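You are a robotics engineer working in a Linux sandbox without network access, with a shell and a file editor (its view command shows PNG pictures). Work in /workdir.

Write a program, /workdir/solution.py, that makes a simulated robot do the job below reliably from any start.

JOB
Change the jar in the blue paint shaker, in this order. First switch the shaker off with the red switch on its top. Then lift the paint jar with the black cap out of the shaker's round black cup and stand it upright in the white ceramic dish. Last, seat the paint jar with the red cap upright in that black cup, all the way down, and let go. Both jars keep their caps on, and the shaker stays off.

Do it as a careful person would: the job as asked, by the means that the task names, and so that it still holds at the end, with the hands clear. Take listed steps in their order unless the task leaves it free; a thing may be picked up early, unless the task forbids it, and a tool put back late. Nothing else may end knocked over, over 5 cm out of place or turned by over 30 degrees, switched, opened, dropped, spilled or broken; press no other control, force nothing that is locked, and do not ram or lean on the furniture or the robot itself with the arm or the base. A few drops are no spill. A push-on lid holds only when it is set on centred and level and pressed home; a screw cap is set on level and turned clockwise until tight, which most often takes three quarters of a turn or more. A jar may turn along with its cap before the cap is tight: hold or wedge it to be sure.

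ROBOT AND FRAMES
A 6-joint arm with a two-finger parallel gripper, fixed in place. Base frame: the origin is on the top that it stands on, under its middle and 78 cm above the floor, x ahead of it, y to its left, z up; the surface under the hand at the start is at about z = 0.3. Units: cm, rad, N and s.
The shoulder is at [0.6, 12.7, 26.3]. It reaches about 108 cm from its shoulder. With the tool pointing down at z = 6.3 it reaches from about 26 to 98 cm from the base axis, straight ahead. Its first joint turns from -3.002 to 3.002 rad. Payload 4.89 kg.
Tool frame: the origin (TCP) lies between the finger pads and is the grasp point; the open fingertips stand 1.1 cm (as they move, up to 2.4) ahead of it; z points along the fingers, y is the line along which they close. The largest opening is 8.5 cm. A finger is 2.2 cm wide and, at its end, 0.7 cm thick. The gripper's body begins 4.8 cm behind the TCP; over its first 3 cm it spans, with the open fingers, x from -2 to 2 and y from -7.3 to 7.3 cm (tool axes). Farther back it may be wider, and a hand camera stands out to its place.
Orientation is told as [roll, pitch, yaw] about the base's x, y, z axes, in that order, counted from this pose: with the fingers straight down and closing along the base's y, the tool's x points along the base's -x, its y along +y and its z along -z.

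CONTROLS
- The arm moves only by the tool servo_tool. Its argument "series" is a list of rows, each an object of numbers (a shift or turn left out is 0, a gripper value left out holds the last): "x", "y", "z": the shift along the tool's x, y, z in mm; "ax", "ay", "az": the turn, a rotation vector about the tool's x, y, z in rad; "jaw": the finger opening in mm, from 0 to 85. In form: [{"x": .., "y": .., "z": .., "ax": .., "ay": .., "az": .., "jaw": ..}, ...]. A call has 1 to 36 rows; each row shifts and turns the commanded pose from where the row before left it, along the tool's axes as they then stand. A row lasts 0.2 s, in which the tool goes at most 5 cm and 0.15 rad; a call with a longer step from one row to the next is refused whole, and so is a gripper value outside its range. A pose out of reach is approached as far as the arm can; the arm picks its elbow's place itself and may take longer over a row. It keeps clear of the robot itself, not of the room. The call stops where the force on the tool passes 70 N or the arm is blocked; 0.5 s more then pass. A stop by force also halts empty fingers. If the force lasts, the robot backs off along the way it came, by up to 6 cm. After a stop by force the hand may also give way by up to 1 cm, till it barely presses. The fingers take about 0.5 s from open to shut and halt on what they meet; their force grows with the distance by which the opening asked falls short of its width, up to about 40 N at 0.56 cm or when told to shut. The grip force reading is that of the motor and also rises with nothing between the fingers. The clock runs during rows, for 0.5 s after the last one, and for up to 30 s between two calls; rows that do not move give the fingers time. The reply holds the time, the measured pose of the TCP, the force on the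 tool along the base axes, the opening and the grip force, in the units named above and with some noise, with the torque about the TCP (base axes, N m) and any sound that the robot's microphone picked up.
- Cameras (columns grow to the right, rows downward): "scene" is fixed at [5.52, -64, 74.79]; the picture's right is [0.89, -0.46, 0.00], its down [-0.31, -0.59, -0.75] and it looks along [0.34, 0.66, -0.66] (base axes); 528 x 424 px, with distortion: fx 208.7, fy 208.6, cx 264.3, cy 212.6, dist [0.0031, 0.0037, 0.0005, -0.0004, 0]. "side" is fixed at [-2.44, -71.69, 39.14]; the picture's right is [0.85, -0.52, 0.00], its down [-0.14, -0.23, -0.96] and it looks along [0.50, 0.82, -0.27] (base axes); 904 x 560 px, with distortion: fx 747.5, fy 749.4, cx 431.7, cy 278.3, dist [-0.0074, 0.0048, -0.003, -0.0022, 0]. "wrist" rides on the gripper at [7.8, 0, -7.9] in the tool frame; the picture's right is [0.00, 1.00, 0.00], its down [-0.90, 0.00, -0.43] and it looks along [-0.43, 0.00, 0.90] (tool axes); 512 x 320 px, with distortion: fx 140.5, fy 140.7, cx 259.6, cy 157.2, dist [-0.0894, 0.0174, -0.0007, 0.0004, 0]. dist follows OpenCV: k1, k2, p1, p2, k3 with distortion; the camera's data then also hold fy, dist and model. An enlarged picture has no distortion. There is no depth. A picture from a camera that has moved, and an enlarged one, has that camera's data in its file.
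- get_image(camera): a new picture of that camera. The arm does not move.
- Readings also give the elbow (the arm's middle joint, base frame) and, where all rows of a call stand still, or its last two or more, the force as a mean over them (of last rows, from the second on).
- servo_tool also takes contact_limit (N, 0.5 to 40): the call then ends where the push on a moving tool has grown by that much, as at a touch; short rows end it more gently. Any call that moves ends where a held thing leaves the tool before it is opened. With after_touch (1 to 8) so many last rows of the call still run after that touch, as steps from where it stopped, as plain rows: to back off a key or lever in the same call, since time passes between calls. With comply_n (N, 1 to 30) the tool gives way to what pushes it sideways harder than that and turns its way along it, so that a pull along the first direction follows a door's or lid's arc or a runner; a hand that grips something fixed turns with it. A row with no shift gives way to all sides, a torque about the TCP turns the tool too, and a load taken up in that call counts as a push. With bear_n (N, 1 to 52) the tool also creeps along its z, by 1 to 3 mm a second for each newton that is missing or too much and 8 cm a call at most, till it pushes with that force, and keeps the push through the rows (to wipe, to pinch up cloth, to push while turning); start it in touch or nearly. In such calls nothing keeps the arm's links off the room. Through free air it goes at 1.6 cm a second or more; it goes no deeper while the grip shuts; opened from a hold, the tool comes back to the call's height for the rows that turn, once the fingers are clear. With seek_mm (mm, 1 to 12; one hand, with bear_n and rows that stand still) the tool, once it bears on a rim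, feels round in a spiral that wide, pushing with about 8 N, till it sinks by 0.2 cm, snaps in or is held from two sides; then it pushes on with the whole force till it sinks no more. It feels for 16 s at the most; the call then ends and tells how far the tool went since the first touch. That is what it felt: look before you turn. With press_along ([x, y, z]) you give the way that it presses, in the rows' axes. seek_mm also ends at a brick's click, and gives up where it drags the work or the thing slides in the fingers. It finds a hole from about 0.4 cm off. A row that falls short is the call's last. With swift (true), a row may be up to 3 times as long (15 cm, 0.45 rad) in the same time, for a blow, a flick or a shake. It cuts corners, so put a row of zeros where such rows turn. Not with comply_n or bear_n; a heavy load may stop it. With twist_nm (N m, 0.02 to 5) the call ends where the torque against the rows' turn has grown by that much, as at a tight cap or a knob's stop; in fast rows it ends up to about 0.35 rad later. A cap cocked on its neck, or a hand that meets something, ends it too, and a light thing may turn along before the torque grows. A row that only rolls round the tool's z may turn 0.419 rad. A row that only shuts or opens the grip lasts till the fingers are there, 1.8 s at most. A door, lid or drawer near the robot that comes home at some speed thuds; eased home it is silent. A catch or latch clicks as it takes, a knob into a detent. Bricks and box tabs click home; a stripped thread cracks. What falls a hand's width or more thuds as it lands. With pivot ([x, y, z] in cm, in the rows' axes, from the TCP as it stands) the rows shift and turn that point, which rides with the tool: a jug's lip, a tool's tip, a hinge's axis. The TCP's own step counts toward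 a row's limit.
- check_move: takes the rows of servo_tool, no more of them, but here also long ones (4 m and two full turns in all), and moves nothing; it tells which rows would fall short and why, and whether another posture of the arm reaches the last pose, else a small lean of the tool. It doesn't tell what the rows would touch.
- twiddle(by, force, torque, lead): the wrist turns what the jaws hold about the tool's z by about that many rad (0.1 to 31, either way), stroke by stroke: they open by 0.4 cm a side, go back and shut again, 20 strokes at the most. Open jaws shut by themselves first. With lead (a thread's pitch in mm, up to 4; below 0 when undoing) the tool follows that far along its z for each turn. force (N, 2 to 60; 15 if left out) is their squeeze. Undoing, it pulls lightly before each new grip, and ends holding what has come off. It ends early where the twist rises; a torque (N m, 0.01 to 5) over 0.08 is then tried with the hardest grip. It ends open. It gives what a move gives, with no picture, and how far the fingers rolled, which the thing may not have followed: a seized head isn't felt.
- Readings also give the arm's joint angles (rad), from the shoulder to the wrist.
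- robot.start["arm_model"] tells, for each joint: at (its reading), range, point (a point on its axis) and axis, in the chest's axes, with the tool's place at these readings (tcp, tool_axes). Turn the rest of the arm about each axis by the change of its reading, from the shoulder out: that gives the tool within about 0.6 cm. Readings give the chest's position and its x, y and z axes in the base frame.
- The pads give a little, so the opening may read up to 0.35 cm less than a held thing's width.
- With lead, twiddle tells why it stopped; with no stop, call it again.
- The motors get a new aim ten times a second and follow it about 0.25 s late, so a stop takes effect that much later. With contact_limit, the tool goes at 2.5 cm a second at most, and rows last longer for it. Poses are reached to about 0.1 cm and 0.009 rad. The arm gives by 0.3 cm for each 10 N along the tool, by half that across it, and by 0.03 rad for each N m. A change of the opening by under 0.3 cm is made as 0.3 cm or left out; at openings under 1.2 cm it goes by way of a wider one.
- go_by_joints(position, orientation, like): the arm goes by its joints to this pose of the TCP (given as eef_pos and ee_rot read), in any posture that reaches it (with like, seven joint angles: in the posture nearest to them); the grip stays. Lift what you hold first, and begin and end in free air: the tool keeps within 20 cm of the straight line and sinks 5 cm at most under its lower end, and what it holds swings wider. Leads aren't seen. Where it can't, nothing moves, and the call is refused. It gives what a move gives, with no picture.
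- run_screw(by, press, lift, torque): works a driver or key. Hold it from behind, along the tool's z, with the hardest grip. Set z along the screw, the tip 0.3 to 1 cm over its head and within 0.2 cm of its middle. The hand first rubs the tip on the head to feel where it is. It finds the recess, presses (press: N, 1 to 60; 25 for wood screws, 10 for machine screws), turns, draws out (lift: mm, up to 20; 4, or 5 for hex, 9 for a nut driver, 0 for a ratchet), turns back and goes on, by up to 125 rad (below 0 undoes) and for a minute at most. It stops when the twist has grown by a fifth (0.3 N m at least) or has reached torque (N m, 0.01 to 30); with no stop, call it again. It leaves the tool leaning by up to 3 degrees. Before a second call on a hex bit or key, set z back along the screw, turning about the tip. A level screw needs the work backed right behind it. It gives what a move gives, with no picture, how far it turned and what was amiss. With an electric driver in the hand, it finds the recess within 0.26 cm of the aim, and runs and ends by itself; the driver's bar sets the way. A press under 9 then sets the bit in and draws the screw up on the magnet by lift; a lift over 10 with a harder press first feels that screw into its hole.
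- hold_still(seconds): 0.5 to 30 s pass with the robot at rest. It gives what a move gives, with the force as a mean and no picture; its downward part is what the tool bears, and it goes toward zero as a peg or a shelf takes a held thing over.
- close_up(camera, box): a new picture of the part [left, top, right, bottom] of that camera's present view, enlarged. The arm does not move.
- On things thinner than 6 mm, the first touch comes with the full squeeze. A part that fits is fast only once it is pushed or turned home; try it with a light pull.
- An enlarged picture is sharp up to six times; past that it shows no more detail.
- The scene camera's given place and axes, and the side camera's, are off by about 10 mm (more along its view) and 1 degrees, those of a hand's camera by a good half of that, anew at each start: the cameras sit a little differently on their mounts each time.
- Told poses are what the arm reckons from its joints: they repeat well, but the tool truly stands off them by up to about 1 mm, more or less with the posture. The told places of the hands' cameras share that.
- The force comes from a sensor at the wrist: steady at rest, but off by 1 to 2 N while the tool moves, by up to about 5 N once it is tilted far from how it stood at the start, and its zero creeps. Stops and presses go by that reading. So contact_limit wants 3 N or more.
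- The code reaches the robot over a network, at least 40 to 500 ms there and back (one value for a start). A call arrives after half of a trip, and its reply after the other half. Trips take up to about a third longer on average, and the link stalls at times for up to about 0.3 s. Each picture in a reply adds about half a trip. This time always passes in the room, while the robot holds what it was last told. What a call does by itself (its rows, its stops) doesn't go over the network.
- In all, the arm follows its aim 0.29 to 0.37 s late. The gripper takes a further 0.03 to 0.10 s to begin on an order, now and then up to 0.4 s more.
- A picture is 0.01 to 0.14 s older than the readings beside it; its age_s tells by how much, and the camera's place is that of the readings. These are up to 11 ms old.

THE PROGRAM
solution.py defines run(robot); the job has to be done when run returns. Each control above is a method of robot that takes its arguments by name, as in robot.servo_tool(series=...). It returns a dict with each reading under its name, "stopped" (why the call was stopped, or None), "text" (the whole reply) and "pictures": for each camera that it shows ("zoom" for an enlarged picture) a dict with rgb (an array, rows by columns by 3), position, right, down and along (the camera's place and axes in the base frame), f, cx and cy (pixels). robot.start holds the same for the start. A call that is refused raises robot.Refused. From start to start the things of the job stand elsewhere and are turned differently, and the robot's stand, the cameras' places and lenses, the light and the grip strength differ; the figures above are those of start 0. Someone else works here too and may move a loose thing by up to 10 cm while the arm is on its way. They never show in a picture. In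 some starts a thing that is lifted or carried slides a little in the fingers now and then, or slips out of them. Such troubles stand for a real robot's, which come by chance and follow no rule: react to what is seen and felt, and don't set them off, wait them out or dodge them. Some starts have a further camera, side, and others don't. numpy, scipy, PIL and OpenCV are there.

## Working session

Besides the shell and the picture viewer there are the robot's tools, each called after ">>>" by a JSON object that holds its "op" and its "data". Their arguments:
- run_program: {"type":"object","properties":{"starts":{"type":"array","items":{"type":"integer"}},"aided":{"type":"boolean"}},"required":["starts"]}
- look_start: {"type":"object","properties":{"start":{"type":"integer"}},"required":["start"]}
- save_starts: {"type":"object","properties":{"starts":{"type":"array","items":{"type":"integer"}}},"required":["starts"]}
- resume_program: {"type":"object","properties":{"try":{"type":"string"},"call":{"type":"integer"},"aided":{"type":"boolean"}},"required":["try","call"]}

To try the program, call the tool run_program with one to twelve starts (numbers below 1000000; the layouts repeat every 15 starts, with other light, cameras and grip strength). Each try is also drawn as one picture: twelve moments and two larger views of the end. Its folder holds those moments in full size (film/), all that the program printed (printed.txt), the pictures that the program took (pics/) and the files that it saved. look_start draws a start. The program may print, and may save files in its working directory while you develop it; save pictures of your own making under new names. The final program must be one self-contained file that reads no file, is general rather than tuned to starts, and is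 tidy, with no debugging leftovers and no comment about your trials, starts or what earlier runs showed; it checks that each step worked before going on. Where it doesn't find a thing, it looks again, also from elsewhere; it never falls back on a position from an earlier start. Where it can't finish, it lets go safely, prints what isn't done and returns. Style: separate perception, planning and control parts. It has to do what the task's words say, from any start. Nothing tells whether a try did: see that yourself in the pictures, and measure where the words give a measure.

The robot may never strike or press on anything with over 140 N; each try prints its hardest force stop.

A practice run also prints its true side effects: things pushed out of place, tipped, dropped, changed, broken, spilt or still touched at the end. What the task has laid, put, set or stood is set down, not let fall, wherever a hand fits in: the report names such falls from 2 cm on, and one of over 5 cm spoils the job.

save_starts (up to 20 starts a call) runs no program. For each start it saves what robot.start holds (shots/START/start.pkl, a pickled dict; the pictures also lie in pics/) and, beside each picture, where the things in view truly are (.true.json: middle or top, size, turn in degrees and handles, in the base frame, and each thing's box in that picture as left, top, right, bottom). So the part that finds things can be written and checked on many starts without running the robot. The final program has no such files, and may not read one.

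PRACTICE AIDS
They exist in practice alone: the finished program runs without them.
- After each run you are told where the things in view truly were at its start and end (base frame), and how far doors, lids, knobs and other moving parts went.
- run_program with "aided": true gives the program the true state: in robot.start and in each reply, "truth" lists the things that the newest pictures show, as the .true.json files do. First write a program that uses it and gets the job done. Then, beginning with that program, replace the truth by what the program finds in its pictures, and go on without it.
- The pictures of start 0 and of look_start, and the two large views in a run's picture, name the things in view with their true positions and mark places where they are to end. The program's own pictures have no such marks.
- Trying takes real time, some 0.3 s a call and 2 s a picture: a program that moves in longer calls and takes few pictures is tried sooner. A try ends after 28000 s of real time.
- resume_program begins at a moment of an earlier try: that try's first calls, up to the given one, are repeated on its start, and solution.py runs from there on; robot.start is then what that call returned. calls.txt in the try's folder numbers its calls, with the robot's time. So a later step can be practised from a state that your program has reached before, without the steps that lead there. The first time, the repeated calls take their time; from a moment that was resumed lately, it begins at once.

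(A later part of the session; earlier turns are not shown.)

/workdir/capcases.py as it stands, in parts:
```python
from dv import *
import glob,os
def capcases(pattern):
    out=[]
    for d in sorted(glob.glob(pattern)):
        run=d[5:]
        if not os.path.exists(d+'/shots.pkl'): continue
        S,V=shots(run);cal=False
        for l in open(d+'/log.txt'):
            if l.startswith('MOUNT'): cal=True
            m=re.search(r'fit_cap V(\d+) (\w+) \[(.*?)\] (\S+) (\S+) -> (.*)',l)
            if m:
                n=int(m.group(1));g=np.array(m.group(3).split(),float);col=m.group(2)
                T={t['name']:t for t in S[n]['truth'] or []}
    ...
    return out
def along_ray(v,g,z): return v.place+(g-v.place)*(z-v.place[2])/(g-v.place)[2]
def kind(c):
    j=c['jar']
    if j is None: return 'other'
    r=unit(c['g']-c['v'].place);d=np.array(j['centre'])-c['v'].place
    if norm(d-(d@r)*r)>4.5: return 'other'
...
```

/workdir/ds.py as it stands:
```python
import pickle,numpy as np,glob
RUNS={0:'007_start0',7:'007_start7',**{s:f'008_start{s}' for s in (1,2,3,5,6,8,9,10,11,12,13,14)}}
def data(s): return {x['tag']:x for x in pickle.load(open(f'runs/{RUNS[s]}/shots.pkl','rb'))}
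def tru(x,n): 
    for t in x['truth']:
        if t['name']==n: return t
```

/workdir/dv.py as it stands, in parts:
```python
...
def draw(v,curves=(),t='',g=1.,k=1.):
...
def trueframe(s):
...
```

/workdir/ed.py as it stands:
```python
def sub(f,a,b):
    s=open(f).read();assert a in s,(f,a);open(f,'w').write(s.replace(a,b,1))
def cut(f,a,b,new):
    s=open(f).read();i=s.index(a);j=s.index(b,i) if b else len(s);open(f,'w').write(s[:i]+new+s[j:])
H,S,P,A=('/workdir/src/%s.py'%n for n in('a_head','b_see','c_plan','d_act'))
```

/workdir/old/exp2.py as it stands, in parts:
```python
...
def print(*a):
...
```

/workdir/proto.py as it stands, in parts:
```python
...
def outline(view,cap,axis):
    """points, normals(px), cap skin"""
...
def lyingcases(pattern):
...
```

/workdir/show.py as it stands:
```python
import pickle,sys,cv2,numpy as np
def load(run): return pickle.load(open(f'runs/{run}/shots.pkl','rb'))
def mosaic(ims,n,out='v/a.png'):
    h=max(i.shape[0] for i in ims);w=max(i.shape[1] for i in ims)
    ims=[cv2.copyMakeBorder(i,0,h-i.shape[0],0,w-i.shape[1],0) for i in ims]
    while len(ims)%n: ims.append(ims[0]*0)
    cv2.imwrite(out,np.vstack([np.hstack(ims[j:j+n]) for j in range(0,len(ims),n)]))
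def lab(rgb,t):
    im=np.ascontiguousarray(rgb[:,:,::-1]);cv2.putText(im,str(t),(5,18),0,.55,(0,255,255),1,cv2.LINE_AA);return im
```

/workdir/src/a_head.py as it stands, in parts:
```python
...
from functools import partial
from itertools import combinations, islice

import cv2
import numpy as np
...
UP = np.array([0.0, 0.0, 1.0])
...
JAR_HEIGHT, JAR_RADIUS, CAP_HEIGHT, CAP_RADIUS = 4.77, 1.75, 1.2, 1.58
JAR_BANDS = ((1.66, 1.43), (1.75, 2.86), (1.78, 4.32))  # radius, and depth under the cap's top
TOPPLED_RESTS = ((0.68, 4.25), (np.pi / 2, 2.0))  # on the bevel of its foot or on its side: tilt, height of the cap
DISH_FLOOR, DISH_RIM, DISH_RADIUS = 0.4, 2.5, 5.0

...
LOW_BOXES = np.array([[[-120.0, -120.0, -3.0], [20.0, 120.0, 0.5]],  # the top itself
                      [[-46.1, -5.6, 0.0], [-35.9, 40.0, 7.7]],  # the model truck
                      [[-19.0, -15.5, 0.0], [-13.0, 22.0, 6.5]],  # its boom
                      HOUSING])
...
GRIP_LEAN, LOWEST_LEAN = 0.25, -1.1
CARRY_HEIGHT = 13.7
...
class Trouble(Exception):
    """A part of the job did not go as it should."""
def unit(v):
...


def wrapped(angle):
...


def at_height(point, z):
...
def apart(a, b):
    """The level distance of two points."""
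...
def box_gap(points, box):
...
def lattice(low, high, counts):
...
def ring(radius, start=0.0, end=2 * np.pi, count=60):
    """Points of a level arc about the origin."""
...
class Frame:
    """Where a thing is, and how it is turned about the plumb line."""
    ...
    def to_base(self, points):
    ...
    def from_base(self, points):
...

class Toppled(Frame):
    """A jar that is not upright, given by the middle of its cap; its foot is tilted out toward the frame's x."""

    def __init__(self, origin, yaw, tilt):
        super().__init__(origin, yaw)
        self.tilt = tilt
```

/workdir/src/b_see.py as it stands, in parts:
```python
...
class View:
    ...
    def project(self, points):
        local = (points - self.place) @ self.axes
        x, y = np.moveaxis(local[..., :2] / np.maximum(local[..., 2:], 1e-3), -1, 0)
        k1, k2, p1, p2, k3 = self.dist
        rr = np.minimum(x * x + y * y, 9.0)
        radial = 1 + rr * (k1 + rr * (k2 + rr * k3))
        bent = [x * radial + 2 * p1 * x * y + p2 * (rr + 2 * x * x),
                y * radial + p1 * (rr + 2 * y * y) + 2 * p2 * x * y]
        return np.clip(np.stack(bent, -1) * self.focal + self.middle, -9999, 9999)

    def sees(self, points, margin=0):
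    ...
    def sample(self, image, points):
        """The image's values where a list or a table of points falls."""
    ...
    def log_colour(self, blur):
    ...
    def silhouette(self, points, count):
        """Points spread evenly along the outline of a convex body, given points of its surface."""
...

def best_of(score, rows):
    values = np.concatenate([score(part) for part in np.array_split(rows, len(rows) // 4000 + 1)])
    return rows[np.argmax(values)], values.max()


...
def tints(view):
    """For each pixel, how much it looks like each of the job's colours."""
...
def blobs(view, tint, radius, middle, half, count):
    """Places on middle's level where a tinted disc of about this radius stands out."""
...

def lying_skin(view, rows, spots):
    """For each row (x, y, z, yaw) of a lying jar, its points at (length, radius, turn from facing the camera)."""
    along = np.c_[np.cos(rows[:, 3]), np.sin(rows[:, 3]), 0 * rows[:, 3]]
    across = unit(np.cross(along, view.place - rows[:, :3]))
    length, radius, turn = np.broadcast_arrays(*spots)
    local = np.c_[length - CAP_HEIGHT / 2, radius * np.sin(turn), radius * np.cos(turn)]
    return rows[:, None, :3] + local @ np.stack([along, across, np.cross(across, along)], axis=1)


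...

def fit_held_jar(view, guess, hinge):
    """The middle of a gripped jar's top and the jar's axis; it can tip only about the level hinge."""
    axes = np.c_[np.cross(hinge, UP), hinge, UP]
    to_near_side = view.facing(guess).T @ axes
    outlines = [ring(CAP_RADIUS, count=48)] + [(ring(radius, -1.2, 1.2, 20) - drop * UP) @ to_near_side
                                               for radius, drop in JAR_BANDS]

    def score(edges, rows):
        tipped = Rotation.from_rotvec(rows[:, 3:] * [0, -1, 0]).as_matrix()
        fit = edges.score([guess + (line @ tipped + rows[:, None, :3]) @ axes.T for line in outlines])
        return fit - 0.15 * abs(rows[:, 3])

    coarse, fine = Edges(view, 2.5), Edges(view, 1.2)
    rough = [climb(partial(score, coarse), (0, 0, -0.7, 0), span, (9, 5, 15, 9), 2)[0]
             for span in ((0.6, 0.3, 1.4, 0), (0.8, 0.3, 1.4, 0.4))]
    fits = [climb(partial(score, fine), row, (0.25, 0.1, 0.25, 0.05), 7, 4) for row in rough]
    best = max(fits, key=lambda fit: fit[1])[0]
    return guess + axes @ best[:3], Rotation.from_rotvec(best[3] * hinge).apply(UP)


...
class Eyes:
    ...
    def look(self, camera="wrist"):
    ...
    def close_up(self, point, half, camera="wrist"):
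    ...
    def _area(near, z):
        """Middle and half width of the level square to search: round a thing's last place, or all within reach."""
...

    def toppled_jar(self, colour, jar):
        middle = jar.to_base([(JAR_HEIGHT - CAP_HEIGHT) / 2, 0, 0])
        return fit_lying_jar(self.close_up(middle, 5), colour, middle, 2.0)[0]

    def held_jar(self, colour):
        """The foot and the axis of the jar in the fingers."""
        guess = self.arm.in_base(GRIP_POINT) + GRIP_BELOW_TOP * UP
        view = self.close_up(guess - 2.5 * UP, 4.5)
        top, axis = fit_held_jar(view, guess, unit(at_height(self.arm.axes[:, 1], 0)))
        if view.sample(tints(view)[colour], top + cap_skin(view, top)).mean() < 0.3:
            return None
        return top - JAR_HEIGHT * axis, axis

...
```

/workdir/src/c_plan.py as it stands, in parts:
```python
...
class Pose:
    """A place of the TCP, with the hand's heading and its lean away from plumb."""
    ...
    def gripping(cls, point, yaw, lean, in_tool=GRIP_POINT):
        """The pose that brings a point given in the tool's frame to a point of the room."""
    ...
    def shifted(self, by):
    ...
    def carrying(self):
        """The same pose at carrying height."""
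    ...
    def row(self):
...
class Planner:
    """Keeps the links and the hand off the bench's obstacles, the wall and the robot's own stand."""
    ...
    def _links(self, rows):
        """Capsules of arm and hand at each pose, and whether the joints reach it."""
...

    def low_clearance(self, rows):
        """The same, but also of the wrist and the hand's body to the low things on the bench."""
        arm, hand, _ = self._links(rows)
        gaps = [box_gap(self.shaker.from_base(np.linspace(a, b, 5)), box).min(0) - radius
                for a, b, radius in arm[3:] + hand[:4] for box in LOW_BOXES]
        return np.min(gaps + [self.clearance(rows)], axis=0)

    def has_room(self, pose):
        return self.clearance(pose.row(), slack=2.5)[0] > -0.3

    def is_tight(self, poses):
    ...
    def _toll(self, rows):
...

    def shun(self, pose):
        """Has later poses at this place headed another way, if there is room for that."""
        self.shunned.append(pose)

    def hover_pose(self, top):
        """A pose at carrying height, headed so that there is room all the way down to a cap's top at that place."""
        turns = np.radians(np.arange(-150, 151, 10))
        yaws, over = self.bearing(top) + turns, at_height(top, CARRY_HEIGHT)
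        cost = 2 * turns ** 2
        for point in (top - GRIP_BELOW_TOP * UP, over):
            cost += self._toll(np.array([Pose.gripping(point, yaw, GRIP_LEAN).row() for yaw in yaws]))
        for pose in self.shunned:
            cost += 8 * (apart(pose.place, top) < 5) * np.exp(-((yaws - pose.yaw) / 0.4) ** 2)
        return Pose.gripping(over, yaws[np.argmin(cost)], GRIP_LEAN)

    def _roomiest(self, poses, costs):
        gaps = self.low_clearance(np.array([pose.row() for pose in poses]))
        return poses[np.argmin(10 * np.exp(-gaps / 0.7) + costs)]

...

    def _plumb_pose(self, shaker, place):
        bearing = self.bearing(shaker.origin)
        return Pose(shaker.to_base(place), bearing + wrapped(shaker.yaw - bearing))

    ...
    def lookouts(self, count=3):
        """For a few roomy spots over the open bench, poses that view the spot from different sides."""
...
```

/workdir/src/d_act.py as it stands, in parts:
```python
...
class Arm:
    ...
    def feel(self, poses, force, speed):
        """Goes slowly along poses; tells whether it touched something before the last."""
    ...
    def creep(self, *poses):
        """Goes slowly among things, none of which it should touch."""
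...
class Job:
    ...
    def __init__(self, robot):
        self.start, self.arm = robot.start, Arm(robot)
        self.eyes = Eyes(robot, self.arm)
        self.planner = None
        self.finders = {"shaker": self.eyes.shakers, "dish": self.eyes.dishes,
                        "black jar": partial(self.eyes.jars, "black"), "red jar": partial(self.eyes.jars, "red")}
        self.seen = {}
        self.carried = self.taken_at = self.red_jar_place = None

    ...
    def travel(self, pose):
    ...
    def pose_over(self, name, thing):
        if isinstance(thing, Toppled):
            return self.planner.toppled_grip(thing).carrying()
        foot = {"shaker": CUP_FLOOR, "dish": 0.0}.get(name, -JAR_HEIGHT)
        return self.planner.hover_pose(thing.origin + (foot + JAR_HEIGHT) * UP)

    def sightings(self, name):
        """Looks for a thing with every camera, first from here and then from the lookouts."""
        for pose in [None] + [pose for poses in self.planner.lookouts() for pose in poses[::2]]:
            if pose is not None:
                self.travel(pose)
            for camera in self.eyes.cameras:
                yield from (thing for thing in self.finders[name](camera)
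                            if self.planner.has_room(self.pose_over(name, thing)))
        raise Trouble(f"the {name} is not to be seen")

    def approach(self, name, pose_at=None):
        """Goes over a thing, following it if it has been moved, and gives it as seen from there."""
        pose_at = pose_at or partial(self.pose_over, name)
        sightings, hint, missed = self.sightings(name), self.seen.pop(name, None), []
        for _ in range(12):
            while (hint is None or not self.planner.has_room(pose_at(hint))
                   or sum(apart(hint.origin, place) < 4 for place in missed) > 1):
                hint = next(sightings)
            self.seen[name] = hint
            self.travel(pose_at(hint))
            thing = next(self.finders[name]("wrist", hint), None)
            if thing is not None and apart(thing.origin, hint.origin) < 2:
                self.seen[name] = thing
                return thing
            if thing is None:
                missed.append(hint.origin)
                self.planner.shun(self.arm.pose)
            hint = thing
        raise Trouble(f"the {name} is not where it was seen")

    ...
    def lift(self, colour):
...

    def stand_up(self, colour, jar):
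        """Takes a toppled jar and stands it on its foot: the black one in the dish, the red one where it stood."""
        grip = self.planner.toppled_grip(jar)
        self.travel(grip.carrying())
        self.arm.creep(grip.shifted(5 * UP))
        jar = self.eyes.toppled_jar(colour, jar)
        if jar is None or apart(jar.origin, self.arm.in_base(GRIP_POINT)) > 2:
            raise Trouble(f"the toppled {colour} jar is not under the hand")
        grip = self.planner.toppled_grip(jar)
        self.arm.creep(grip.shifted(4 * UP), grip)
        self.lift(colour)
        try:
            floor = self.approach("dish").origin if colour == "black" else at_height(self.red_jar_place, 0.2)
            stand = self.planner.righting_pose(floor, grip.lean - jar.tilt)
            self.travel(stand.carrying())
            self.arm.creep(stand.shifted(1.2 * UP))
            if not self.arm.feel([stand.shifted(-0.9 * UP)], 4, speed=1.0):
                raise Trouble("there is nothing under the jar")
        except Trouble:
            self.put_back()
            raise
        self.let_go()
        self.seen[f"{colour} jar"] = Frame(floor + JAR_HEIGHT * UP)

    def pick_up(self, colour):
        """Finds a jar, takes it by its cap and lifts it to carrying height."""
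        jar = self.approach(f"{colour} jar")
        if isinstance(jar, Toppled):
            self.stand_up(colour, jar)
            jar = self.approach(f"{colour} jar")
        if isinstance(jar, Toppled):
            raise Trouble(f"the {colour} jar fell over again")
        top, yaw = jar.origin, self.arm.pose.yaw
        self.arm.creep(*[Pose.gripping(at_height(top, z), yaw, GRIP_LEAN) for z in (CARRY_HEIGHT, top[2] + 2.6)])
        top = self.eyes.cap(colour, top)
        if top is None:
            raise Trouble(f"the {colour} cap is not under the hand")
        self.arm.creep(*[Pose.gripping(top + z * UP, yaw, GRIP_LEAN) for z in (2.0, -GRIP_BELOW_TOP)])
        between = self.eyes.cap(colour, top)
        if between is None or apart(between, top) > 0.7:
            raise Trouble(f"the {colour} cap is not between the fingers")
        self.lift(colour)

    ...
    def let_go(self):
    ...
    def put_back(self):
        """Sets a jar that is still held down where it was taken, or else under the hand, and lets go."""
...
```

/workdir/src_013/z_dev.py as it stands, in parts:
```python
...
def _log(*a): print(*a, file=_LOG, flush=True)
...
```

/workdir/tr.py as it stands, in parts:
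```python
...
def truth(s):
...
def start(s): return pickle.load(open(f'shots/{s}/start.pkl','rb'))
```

```bash
cd /workdir && cat > e7.py <<'E'
from ed import *
sub(S,'''        k1, k2, p1, p2, k3 = self.dist
        rr = np.minimum(x * x + y * y, 9.0)
        radial = 1 + rr * (k1 + rr * (k2 + rr * k3))
        bent = [x * radial + 2 * p1 * x * y + p2 * (rr + 2 * x * x),
                y * radial + p1 * (rr + 2 * y * y) + 2 * p2 * x * y]
        return np.clip(np.stack(bent, -1) * self.focal + self.middle, -9999, 9999)
''','''        if self.dist.any():
            k1, k2, p1, p2, k3 = self.dist
            rr = np.minimum(x * x + y * y, 9.0)
            radial = 1 + rr * (k1 + rr * (k2 + rr * k3))
            x, y = (x * radial + 2 * p1 * x * y + p2 * (rr + 2 * x * x),
                    y * radial + p1 * (rr + 2 * y * y) + 2 * p2 * x * y)
        return np.clip(np.stack([x, y], -1) * self.focal + self.middle, -9999, 9999)
''')
E
python e7.py; ./mk.sh src/z_dev.py src/z_lay.py; cat > proto2.py <<'E'
from proto import lyingcases,along_ray,capcases,kind
from dv import *
class Grain:
    """Tells how well edges in a view run along an outline."""
    def __init__(self, view, blur):
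        image = view.log_colour(blur)
        slope = 2.4 * blur * (np.gradient(image, axis=1) + 1j * np.gradient(image, axis=0))
        size = norm(slope, axis=-1)
        field = (slope ** 2).sum(-1) / (size * (size + 0.2) + 1e-9)
        self.view, self.field = view, np.dstack([field.real, field.imag]).astype(np.float32)
    def score(self, points, ways):
        across = -(ways @ [1, 1j]) ** 2
        return (self.view.sample(self.field, points) * np.c_[across.real, across.imag]).sum(-1).mean(-1)
BODY=[(1.72,2.1),(1.72,4.35),(1.45,1.6),(1.45,4.55)]
def jar_outline(view, middle, axis, pitch):
    across = unit(np.cross(axis, view.place - middle) + 1e-6)
    axes = np.array([np.cross(across, axis), across, axis])
    def tube(*bands): return middle + np.vstack([ring(r, count=36) + (s - 2.2) * UP for r, s in bands]) @ axes
    parts = [tube((1.6,0),(1.6,1.2)), tube(*BODY)]
    near, far = [view.silhouette(part, int(n / pitch)) for part, n in zip(parts, (11, 13))][::1 if axis @ (view.place - middle) < 0 else -1]
    cover = view.project(near).astype(np.float32)
    shows = np.r_[np.ones(len(near), bool), [cv2.pointPolygonTest(cover, tuple(p), False) < 0 for p in view.project(far)]]
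    ways = np.vstack([unit(np.roll(p, -1, 0) - np.roll(p, 1, 0)) for p in map(view.project, (near, far))])
    skin = middle + np.vstack([ring(1.5, -1, 1, 4) + (s - 2.2) * UP for s in (.3, .9)]) @ axes
    return np.vstack([near, far])[shows], ways[shows], skin
def spread(n):
    z=np.linspace(-1,1,2*n+1)[1::2];t=2.399963*np.arange(n);return np.c_[np.sqrt(1-z*z)*np.cos(t),np.sqrt(1-z*z)*np.sin(t),z]
def fit_jar(views, colour, guess, aside, rise):
    scales = [v.focal[0] / norm(v.place - guess) for v in views]
    coarse, fine = ([Grain(v, max(1., b * s)) for v, s in zip(views, scales)] for b in (0.16, 0.06))
    tint = [tints(v)[colour] for v in views]
    def best(grains, middle, axis, shifts, pitch):
        e = t = 0
        for g, ti in zip(grains, tint):
            pts, ways, skin = jar_outline(g.view, middle, axis, pitch)
            e = e + g.score(pts + shifts[:, None], ways) / len(views); t = t + g.view.sample(ti, skin + shifts[:, None]).mean(1) / len(views)
        i = np.argmax(e + 0.3 * t); return e[i] + 0.3 * t[i], middle + shifts[i], axis, e[i], t[i]
    ray = (views[0].place - guess) / (views[0].place - guess)[2]
    span = np.array([aside, aside, rise]); wide = lattice(-span, span, 2 * (span / [.3, .3, .6]).astype(int) + 1) @ np.array([[1, 0, 0], [0, 1, 0], ray])
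    fits = sorted([best(coarse, guess, a, wide, 0.7) for a in spread(80)], key=lambda f: -f[0]); out = []
    for f in fits[:6]:
        for step in (0.2, 0.2, 0.1, 0.05):
            near = step * lattice((-1.5, -1.5, -1.5*(rise>0)), (1.5, 1.5, 1.5*(rise>0)), (5, 5, 5 if rise else 1))
            f = max((best(fine if step<.2 else coarse, f[1], unit(f[2] + step * d), near, 0.25) for d in np.vstack([np.zeros(3), np.eye(3), -np.eye(3)])), key=lambda f: f[0])
        out.append(f)
    return sorted(out, key=lambda f: -f[0])
def groups(pattern):
    G={}
    for c in lyingcases(pattern):
        if c['cam']=='wrist': G.setdefault((c['run'],c['col'],tuple(np.round(c['mid'],-0))),[]).append(c)
    return [g for g in G.values() if len(g)>=3]
if __name__=='__main__':
    import sys
    rng=np.random.default_rng(0);ims=[]
    for g in groups(sys.argv[1]):
        c=g[0];vs=[x['v'] for x in g if x['full'] is not None]
        t0=time.time();o=fit_jar(vs,c['col'],along_ray(vs[0],c['mid']+np.r_[rng.uniform(-1,1,2),0],c['mid'][2]+rng.uniform(-2,2)),1.5,3);f=o[0];a=f[2];ta=unit(c['mid']-c['cap'])
        ang=np.degrees(np.arccos(np.clip(a@ta,-1,1)));alt=[x[0] for x in o if x[2]@a<.85]
        print(c['run'][9:],c['n'],c['col'],len(vs),'tilt %3.0f fit %3.0f'%(np.degrees(np.arccos(-ta[2])),np.degrees(np.arccos(-a[2]))),'ang %3.0f'%ang,f[1]-1.6*a-c['cap'],'e %.2f t %.2f'%f[3:],'margin %.2f'%(f[0]-max(alt+[0])),'%.1fs'%(time.time()-t0),'<<<' if ang>12 else '')
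        if ang>12: ims+=[draw(v,[jar_outline(v,f[1],a,.25)[0]],t=c['run'][9:]+' '+str(c['n'])) for v in vs]
    if ims: mosaic(ims[:12],3)
E
time python proto2.py 'runs/015*'
```

```text
1209 core.py
39 27 black 3 tilt  90 fit  80 ang  12 [ 0.36  0.53 -0.51] e 0.39 t 0.96 margin 0.06 2.3s <<<
39 46 black 3 tilt  39 fit 161 ang 160 [ 0.22 -1.25 -3.24] e 0.50 t 0.98 margin 0.00 2.1s <<<
39 65 black 3 tilt  90 fit  90 ang   1 [ 0.07 -0.1   0.05] e 0.41 t 0.88 margin 0.11 2.1s 
39 84 black 3 tilt 121 fit 115 ang   6 [-0.05 -0.01  0.2 ] e 0.54 t 1.00 margin 0.19 2.2s 
39 103 red 3 tilt  90 fit  88 ang   3 [ 0.1  -0.02 -0.04] e 0.43 t 1.00 margin 0.10 2.0s 
39 120 red 3 tilt  39 fit  36 ang   4 [ 0.06  0.1  -0.01] e 0.60 t 1.00 margin 0.07 2.2s 
39 137 red 3 tilt  90 fit  91 ang   1 [-0.    0.07  0.18] e 0.50 t 1.00 margin 0.14 2.4s 
44 28 black 3 tilt  87 fit  85 ang   3 [ 0.2  -0.05 -0.04] e 0.49 t 0.92 margin 0.10 2.2s 
44 47 black 3 tilt  40 fit  32 ang   9 [ 0.14  0.09 -0.17] e 0.57 t 1.00 margin 0.19 2.1s 
44 66 black 3 tilt  90 fit  84 ang   6 [ 0.21  0.02  0.05] e 0.53 t 0.99 margin 0.18 2.1s 
44 118 red 3 tilt  90 fit  92 ang   2 [ 0.05  0.11  0.02] e 0.57 t 1.00 margin 0.25 2.2s 
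44 139 red 3 tilt  90 fit  87 ang   3 [ 0.2  -0.   -0.01] e 0.48 t 1.00 margin 0.26 2.1s 
real	0m28.464s
user	0m28.386s
sys	0m0.229s
```

```bash
cd /workdir && cat > t40.py <<'E'
from proto import lyingcases,along_ray
from dv import *
import sys
def dark(view):
    c=view.log_colour(0.7);m=c.max(-1);return np.clip((np.percentile(c[...,0],80)-m-0.3)/1.2,0,1).astype(np.float32)
def dark2(view):
    c=view.log_colour(0.7);m=c.max(-1);return (np.clip((np.percentile(c[...,0],80)-m-0.3)/1.2,0,1)*np.clip(1.6-2*(c.max(-1)-c.min(-1)),0,1)).astype(np.float32)
ims=[]
R={}
for c in lyingcases(sys.argv[1]):
    v=c['full']
    if v is None: continue
    o=[]
    for name,t,r in (('tint',tints(v)[c['col']],1.75),)+((('dark',dark(v),1.75),('dark',dark(v),2.2),('dark2',dark2(v),1.75)) if c['col']=='black' else (('tint',tints(v)['red'],2.2),)):
        for near in (True,False):
            B=blobs(v,t,r,at_height(c['mid'],3) if near else 3*UP,22 if near else 100,30);g=along_ray(v,c['mid'],3.)
            d=[norm(np.cross(unit(b-v.place),c['mid']-v.place)) for b in B];k=[i for i,x in enumerate(d) if x<(2.5 if c['cam']=='wrist' else 4.5)]
            R.setdefault((c['col'],c['cam'],name,r,near),[]).append(k[0] if k else -1)
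    if c['col']=='black' and c['cam']=='wrist' and len(ims)<12: ims+=[draw(v,t=str(c['n'])),cv2.cvtColor((255*tints(v)['black']).astype(np.uint8),cv2.COLOR_GRAY2BGR),cv2.cvtColor((255*dark(v)).astype(np.uint8),cv2.COLOR_GRAY2BGR)] if c['n'] in(27,48,67,30) else []
for k in sorted(R): print(k,*R[k])
mosaic(ims,3)
E
python t40.py 'runs/015*'
```

```text
('black', 'scene', 'dark', 1.75, False) 0 6 3 1 8 3 1
('black', 'scene', 'dark', 1.75, True) 0 2 2 0 1 1 0
('black', 'scene', 'dark', 2.2, False) 0 4 1 1 2 7 11
('black', 'scene', 'dark', 2.2, True) 0 0 1 0 0 2 2
('black', 'scene', 'dark2', 1.75, False) 0 5 4 1 6 1 3
('black', 'scene', 'dark2', 1.75, True) 0 1 2 0 1 0 0
('black', 'scene', 'tint', 1.75, False) 4 7 22 1 24 -1 0
('black', 'scene', 'tint', 1.75, True) 1 3 3 0 5 14 0
('black', 'side', 'dark', 1.75, False) 1 2 12 6 0 13 0
('black', 'side', 'dark', 1.75, True) 0 1 2 0 0 1 0
('black', 'side', 'dark', 2.2, False) 1 4 2 3 0 18 2
('black', 'side', 'dark', 2.2, True) 0 1 0 0 0 4 0
('black', 'side', 'dark2', 1.75, False) 9 3 15 6 0 11 0
('black', 'side', 'dark2', 1.75, True) 1 1 2 0 0 1 0
('black', 'side', 'tint', 1.75, False) 0 1 24 4 1 16 0
('black', 'side', 'tint', 1.75, True) 0 2 2 0 0 3 0
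('black', 'wrist', 'dark', 1.75, False) 0 0 1 3 1 4 0 4 0 1 -1 1 14 0 1 0 3 3 0 0 5
('black', 'wrist', 'dark', 1.75, True) 0 0 1 2 0 4 0 0 1 0 -1 1 3 0 1 0 1 4 0 0 1
('black', 'wrist', 'dark', 2.2, False) 13 1 10 2 1 2 0 17 11 1 -1 0 -1 0 6 1 4 2 0 9 2
('black', 'wrist', 'dark', 2.2, True) 4 0 5 0 0 0 0 3 1 1 -1 0 3 0 2 0 1 4 0 3 0
('black', 'wrist', 'dark2', 1.75, False) 0 0 0 2 0 2 0 2 0 0 -1 0 22 0 1 0 1 2 0 0 2
('black', 'wrist', 'dark2', 1.75, True) 1 0 1 1 0 1 0 0 0 0 -1 1 4 0 0 0 1 1 0 0 1
('black', 'wrist', 'tint', 1.75, False) 2 1 2 1 1 0 1 0 0 0 17 0 8 10 4 9 12 10 3 0 2
('black', 'wrist', 'tint', 1.75, True) 2 2 2 1 1 1 0 0 0 0 3 0 2 4 2 2 7 6 1 0 0
('red', 'scene', 'tint', 1.75, False) 0 1 0 -1 0
('red', 'scene', 'tint', 1.75, True) 0 0 0 -1 0
('red', 'scene', 'tint', 2.2, False) 1 0 0 -1 0
('red', 'scene', 'tint', 2.2, True) 1 0 0 -1 0
('red', 'side', 'tint', 1.75, False) 2 0 1 1 2
('red', 'side', 'tint', 1.75, True) 1 0 1 1 1
('red', 'side', 'tint', 2.2, False) 3 0 1 0 0
('red', 'side', 'tint', 2.2, True) 1 1 1 0 0
('red', 'wrist', 'tint', 1.75, False) 0 0 0 0 3 0 0 0 0 0 0 1 0 0 0
('red', 'wrist', 'tint', 1.75, True) 0 0 0 0 2 0 0 0 0 0 0 2 0 0 0
('red', 'wrist', 'tint', 2.2, False) 0 0 0 0 0 0 0 0 0 0 1 0 0 0 0
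('red', 'wrist', 'tint', 2.2, True) 0 0 0 0 0 0 0 0 0 0 0 0 0 0 0
```

View /workdir/v/a.png

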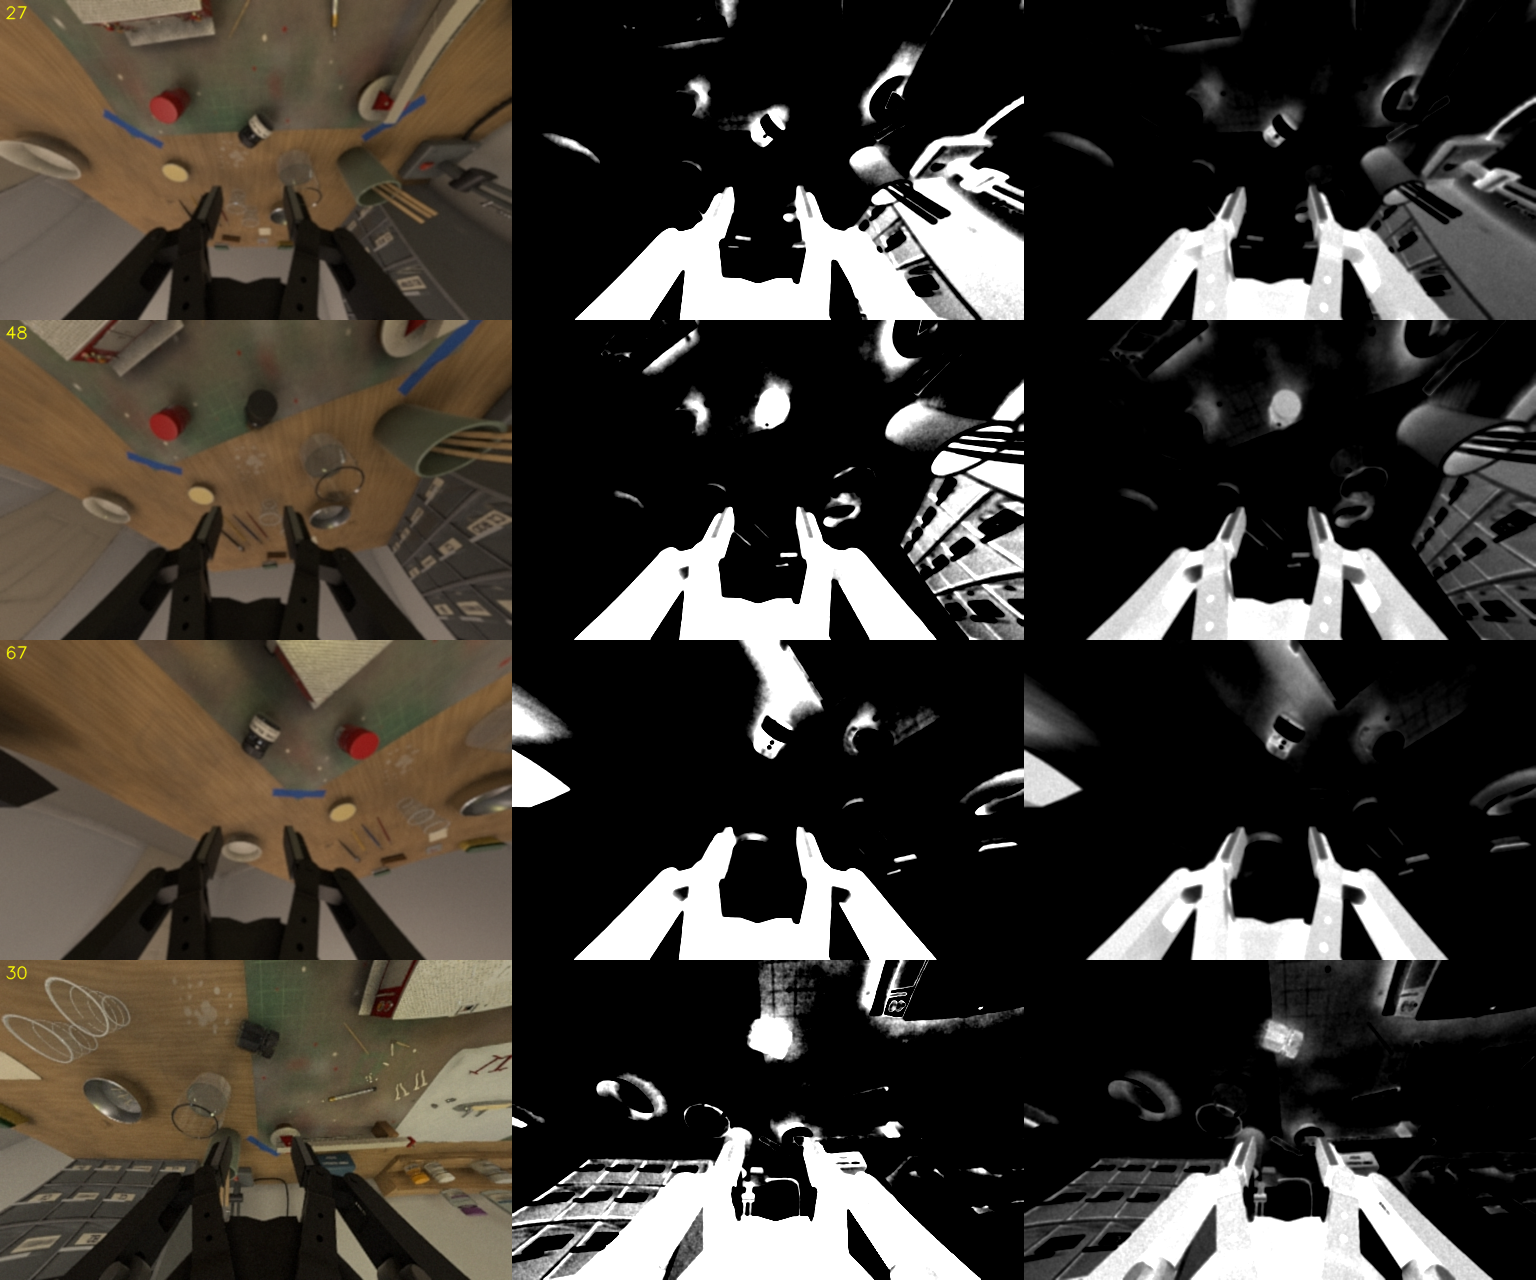

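```bash
cd /workdir && cat > e8.py <<'E'
from ed import *
# shapes
cut(H,'TOPPLED_RESTS','DISH_FLOOR, DISH','''CAP_SHAPE = ((1.6, 0.0), (1.6, CAP_HEIGHT))
GLASS_SHAPE = ((1.45, 1.6), (1.72, 2.1), (1.72, 4.35), (1.45, 4.55))
''')
cut(H,'class Toppled(',None,'''class LooseJar(Frame):
    """A jar in any way of resting: the frame is where to grip it, and its foot is tilted out toward x."""

    def __init__(self, middle, top_to_foot):
        self.middle, self.tilt = middle, np.arccos(-top_to_foot[2])
        self.to_foot = JAR_HEIGHT - CAP_HEIGHT / 2 if self.tilt < 2.2 else JAR_HEIGHT / 2
        grip = middle + (JAR_HEIGHT / 2 - self.to_foot) * top_to_foot
        super().__init__(at_height(grip, max(grip[2], 2.0)), np.arctan2(top_to_foot[1], top_to_foot[0]))
''')
# perception
sub(S,'''def best_of(''','''class Grain:
    """Tells how well the edges in a view run along an outline; edges that cross it count against it."""

    def __init__(self, view, blur):
        image = view.log_colour(blur)
        slope = 2.4 * blur * (np.gradient(image, axis=1) + 1j * np.gradient(image, axis=0))
        size = norm(slope, axis=-1)
        field = (slope ** 2).sum(-1) / (size * (size + 0.2) + 1e-9)
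        self.view, self.field = view, np.dstack([field.real, field.imag]).astype(np.float32)

    def score(self, outline, tangents):
        across = -(tangents @ [1, 1j]) ** 2
        return (self.view.sample(self.field, outline) * np.c_[across.real, across.imag]).sum(-1).mean(-1)


def best_of(''')
cut(S,'def lying_skin(','def fit_held_jar(','''def jar_outline(view, middle, top_to_foot, pitch):
    """Points that show of a jar's outline, its tangents in the picture there, and points on the cap's near side."""
    across = unit(np.cross(top_to_foot, view.place - middle) + 1e-6)
    axes = np.array([np.cross(across, top_to_foot), across, top_to_foot])

    def skin(shape, *arc):
        return middle + np.vstack([ring(radius, *arc) + (drop - JAR_HEIGHT / 2) * UP for radius, drop in shape]) @ axes

    near, far = (view.silhouette(skin(shape, 0, 2 * np.pi, 36), int(girth / pitch))
                 for shape, girth in ((CAP_SHAPE, 11), (GLASS_SHAPE, 13)))
    if top_to_foot @ (view.place - middle) > 0:
        near, far = far, near
    cover = view.project(near).astype(np.float32)
    shows = [True] * len(near) + [cv2.pointPolygonTest(cover, tuple(p), False) < 0 for p in view.project(far)]
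    tangents = np.vstack([unit(np.roll(p, -1, 0) - np.roll(p, 1, 0)) for p in map(view.project, (near, far))])
    return np.vstack([near, far])[shows], tangents[shows], skin(((1.5, 0.3), (1.5, 0.9)), -1, 1, 4)


def fit_loose_jar(views, colour, guess, aside, rise):
    """A jar in any way of resting, within aside of the guess's first ray and rise of its height; or None."""
    coarse, fine = ([Grain(view, max(1.0, blur * view.focal[0] / norm(view.place - guess))) for view in views]
                    for blur in (0.16, 0.06))
    tinted = [tints(view)[colour] for view in views]

    def best_shift(grains, pitch, middle, axis, shifts):
        edge = colouring = 0
        for grain, tint in zip(grains, tinted):
            outline, tangents, skin = jar_outline(grain.view, middle, axis, pitch)
            edge += grain.score(outline + shifts[:, None], tangents) / len(views)
            colouring += grain.view.sample(tint, skin + shifts[:, None]).mean(1) / len(views)
        i = np.argmax(edge + 0.3 * colouring)
        return edge[i] + 0.3 * colouring[i], middle + shifts[i], axis

    def refined(fit):
        for grains, step in ((coarse, 0.2), (coarse, 0.2), (fine, 0.1), (fine, 0.05)):
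            shifts = step * lattice((-1.5,) * 3, (1.5,) * 3, (5, 5, 5)) * [1, 1, rise > 0]
            fit = max((best_shift(grains, 0.25, fit[1], unit(fit[2] + step * way), shifts)
                       for way in np.vstack([np.zeros(3), np.eye(3), -np.eye(3)])), key=itemgetter(0))
        return fit

    span, sight = np.array([aside, aside, rise]), views[0].place - guess
    shifts = lattice(-span, span, 2 * (span / [0.3, 0.3, 0.6]).astype(int) + 1) @ np.r_[np.eye(2, 3), [sight / sight[2]]]
    axes = np.vstack([ring(np.sin(tilt), count=round(16 * np.sin(tilt)) or 1) - np.cos(tilt) * UP
                      for tilt in np.linspace(0, np.pi, 9)])
    rough = sorted((best_shift(coarse, 0.7, guess, axis, shifts) for axis in axes), key=itemgetter(0))
    score, middle, axis = max(map(refined, rough[-6:]), key=itemgetter(0))
    _log('SCORE %.3f' % score, len(views), [v.n for v in views], colour, middle.round(2).tolist(), axis.round(2).tolist(), guess.round(2).tolist(), aside, rise)
    return LooseJar(middle, axis) if score > 0.62 else None


''')
sub(H,"from itertools import combinations, islice\n","from itertools import combinations, islice\nfrom operator import itemgetter\n")
cut(S,'    def toppled_jar(','    def held_jar(','''    def loose_jars(self, colour, camera, near=None):
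        """Jars in any way of resting, as far as one view tells; only the wrist camera can tell their height."""
        view = self.look(camera)
        z, rise = (5.5, 3.6) if camera == "wrist" else (2.4, 0)
        for place in blobs(view, tints(view)[colour], JAR_RADIUS, *self._area(near, z), count=8):
            jar = fit_loose_jar([self.close_up(place, 6, camera)], colour, place, 1.8, rise)
            if jar is not None:
                yield jar

''')
# planning
cut(P,'    def low_clearance(','    def has_room(','')
sub(P,'''    def shun(''','''    def _low_toll(self, poses):
        """The toll of poses near the bench, where the low things on it count as well."""
        rows = np.array([pose.row() for pose in poses])
        arm, hand, _ = self._links(rows)
        gaps = [box_gap(self.shaker.from_base(np.linspace(a, b, 5)), box).min(0) - radius
                for a, b, radius in arm[3:] + hand[:-1] for box in LOW_BOXES]
        return self._toll(rows) + 10 * np.exp(-np.min(gaps, axis=0) / 0.7)

    def shun(''')
sub(P,'''            cost += self._toll(np.array([Pose.gripping(point, yaw, GRIP_LEAN).row() for yaw in yaws]))
''','''            cost += self._low_toll([Pose.gripping(point, yaw, GRIP_LEAN) for yaw in yaws])
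''')
cut(P,'    def _roomiest(','    def _plumb_pose(','''    def views_round(self, point):
        """Poses at carrying height from which the wrist camera sees a point from different sides."""
        yaw = self.hover_pose(at_height(point, CARRY_HEIGHT)).yaw
        poses = [Pose.gripping(point, yaw + turn, GRIP_LEAN).carrying() for turn in (0, 1.3, -1.3, 2.2, -2.2, 0.7, -0.7)]
        return [poses[0]] + [pose for pose in poses[1:] if not self.is_tight([pose])][:2]

    def toppled_grip(self, jar):
        """The pose that takes a toppled jar, headed toward its foot and leaning that way where there is room."""
        bearing = self.bearing(jar.origin)
        choices = lattice((-0.4, 0), (0.4, 0.36), (9, 4))
        poses = [Pose.gripping(jar.origin, bearing + wrapped(jar.yaw + off - bearing), lean) for off, lean in choices]
        return poses[np.argmin(self._low_toll(poses) + 400 * choices[:, 0] ** 2 - 8 * choices[:, 1])]

    def righting_pose(self, jar, grip_lean, floor):
        """The pose that sets a toppled jar down on its foot, or else on its side if it cannot be turned so far."""
        upright = grip_lean - jar.tilt
        lean = max(upright, LOWEST_LEAN) if upright > LOWEST_LEAN - 0.6 else max(upright + np.pi / 2, -0.8)
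        sine, cosine = np.sin(lean - upright), abs(np.cos(lean - upright))
        grip = ((JAR_HEIGHT / 2 - jar.to_foot) * sine, 0, jar.to_foot * cosine + JAR_RADIUS * sine)
        turns = np.radians(np.arange(-120, 121, 10))
        poses = [Pose.gripping(Frame(floor, yaw).to_base(grip), yaw, lean) for yaw in self.bearing(floor) + turns]
        return poses[np.argmin(self._low_toll(poses) + turns ** 2)]

''')
# control
sub(A,'''        if isinstance(thing, Toppled):
            return self.planner.toppled_grip(thing).carrying()
''','')
sub(A,'''        self.seen = {}
''','''        self.seen, self.handled = {}, set()
''')
cut(A,'    def sightings(','    def approach(','''    def sightings(self, name, finder=None, first_poses=()):
        """Looks for a thing with every camera, first from here and then from other poses."""
        for pose in [None, *first_poses] + [pose for poses in self.planner.lookouts() for pose in poses[::2]]:
            if pose is not None:
                self.travel(pose)
            for camera in self.eyes.cameras:
                yield from (thing for thing in (finder or self.finders[name])(camera)
                            if self.planner.has_room(self.pose_over(name, thing)))
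        raise Trouble(f"the {name} is not to be seen")

''')
cut(A,'    def stand_up(','        self.arm.creep(*[Pose.gripping(at_height(top, z), yaw','''    def find_loose(self, colour):
        """Searches for a jar round its last place, and tells from several sides how it rests."""
        last, tried = self.seen[f"{colour} jar"], []
        finder = partial(self.eyes.loose_jars, colour, near=last)
        for hint in self.sightings(f"{colour} jar", finder, self.planner.views_round(last.origin)):
            if all(apart(hint.middle, place) > 2.5 for place in tried):
                tried.append(hint.middle)
                views = []
                for pose in self.planner.views_round(hint.middle):
                    self.travel(pose)
                    views.append(self.eyes.close_up(hint.middle, 6))
                jar = fit_loose_jar(views, colour, hint.middle, 2.4, 2.4)
                if jar is not None:
                    self.seen[f"{colour} jar"] = Frame(jar.middle + JAR_HEIGHT / 2 * UP)
                    return jar

    def stand_up(self, colour, jar):
        """Takes a toppled jar and turns it onto its foot: the black one in the dish, the red one where it stood."""
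        grip = self.planner.toppled_grip(jar)
        self.travel(grip.carrying())
        self.arm.creep(grip)
        self.lift(colour)
        try:
            floor = self.approach("dish").origin if colour == "black" else at_height(self.red_jar_place, 0.2)
            stand = self.planner.righting_pose(jar, grip.lean, floor)
            self.travel(stand.carrying())
            if not self.arm.feel([stand.shifted(-UP)], 4, speed=1.2):
                raise Trouble("there is nothing under the jar")
        except Trouble:
            self.put_back()
            raise
        self.let_go()

    def set_right(self, colour):
        """Sees to it that a jar which was dropped, or could not be taken, is upright."""
        for _ in range(4):
            jar = self.find_loose(colour)
            if jar.tilt < 0.35:
                return
            self.stand_up(colour, jar)
        raise Trouble(f"the {colour} jar does not stay upright")

    def pick_up(self, colour):
        """Finds a jar, takes it by its cap and lifts it to carrying height."""
        if colour in self.handled:
            self.set_right(colour)
        self.handled.add(colour)
        top = self.approach(f"{colour} jar").origin
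        yaw = self.arm.pose.yaw
''')
E
python e8.py; ./mk.sh src/z_dev.py; cat > t41.py <<'E'
from dv import *
from tr import start,truth
import types
old={};exec(open('src_013/a_head.py').read()+open('src_013/b_see.py').read()+open('src_013/c_plan.py').read(),old)
for s in range(15):
    st=start(s);t=trueframe(s);T=Planner(st,t);O=old['Planner'](st,t);o=[]
    for top in (t.to_base([0,0,10.4]),t.to_base([-43,-12,5.1]),at_height(truth(s)['thinner dish']['centre'],5.2)):
        o.append('%.2f/%.2f'%(O.hover_pose(top).yaw-T.bearing(top),T.hover_pose(top).yaw-T.bearing(top)))
        o.append(str([round(float(p.yaw-T.bearing(top)),1) for p in T.views_round(top)]))
    j=LooseJar(np.array([0,0,2.]),np.array([1,0,0.]));p=T.righting_pose(j,0,at_height(top,.4));
    print(s,*o,'right %.2f toll'%(p.yaw-T.bearing(top)),T._low_toll([p]))
E
python t41.py
```

```text
1264 core.py
0 2.09/2.09 [2.1, 0.8, 1.4] 0.35/-0.17 [0.3, 1.6, -1.0] 0.87/0.87 [0.7, 2.0, -0.6] right 0.00 toll [ 1.65]
1 2.09/2.09 [2.1, 0.8, 1.4] 0.35/-0.17 [0.3, 1.6, -1.0] 1.22/1.22 [1.0, -0.3, -1.2] right 0.00 toll [ 1.75]
2 0.17/0.17 [0.2, 1.5, -1.1] 1.05/1.05 [0.9, 2.2, -0.4] 0.00/0.00 [0.0, 1.3, -1.3] right 0.00 toll [ 1.64]
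3 2.09/2.09 [2.1, 0.8, 1.4] 0.35/-0.17 [0.3, 1.6, -1.0] 0.00/0.00 [0.0, 1.3, -1.3] right 0.00 toll [ 1.65]
4 2.09/2.09 [2.1, 0.8, 1.4] 0.35/-0.17 [0.3, 1.6, -1.0] 0.00/0.00 [0.0, 1.3, -1.3] right 0.00 toll [ 1.65]
5 2.09/2.09 [2.1, 0.8, 1.4] 0.35/-0.17 [0.3, 1.6, -1.0] 0.00/0.00 [0.0, 1.3, -1.3] right 0.00 toll [ 1.64]
6 2.09/2.09 [2.1, 0.8, 1.4] 0.35/-0.17 [0.3, 1.6, -1.0] -1.75/-1.75 [1.2, -0.1, -1.0] right -0.70 toll [ 2.38]
7 1.05/1.05 [1.0, 2.3, -0.3] 0.00/-0.17 [0.2, 1.5, -1.1] -2.27/-2.27 [1.2, -1.0, 1.9] right -0.87 toll [ 4.75]
8 2.09/2.09 [2.1, 0.8, 1.4] 0.35/-0.17 [0.3, 1.6, -1.0] -0.17/-0.17 [0.0, 1.3, -1.3] right 0.00 toll [ 1.65]
9 2.09/2.09 [2.1, 0.8, 1.4] 0.35/-0.17 [0.3, 1.6, -1.0] 0.00/0.00 [0.0, 1.3, -1.3] right 0.00 toll [ 1.64]
10 0.17/0.17 [0.2, 1.5, -1.1] 1.05/1.05 [0.7, 2.0, -0.6] 0.00/0.00 [0.0, 1.3, -1.3] right 0.00 toll [ 1.64]
11 2.09/2.09 [2.1, 0.8, 1.4] 0.35/-0.17 [0.3, 1.6, -1.0] -2.09/-2.09 [1.6, 0.9] right -0.35 toll [ 3.48]
12 2.09/2.09 [2.1, 0.8, 1.4] 0.35/-0.17 [0.3, 1.6, -1.0] -2.09/-2.09 [1.0, -0.3, -1.2] right -0.87 toll [ 2.58]
13 2.09/2.09 [2.1, 0.8, 1.4] 0.35/-0.17 [0.3, 1.6, -1.0] 0.00/0.00 [0.0, 1.3, -1.3] right 0.00 toll [ 1.64]
14 0.17/0.17 [0.2, 1.5, -1.1] 1.05/1.05 [0.9, 2.2, -0.4] 1.40/1.40 [1.2, -0.1, -1.0] right 0.00 toll [ 1.64]
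```

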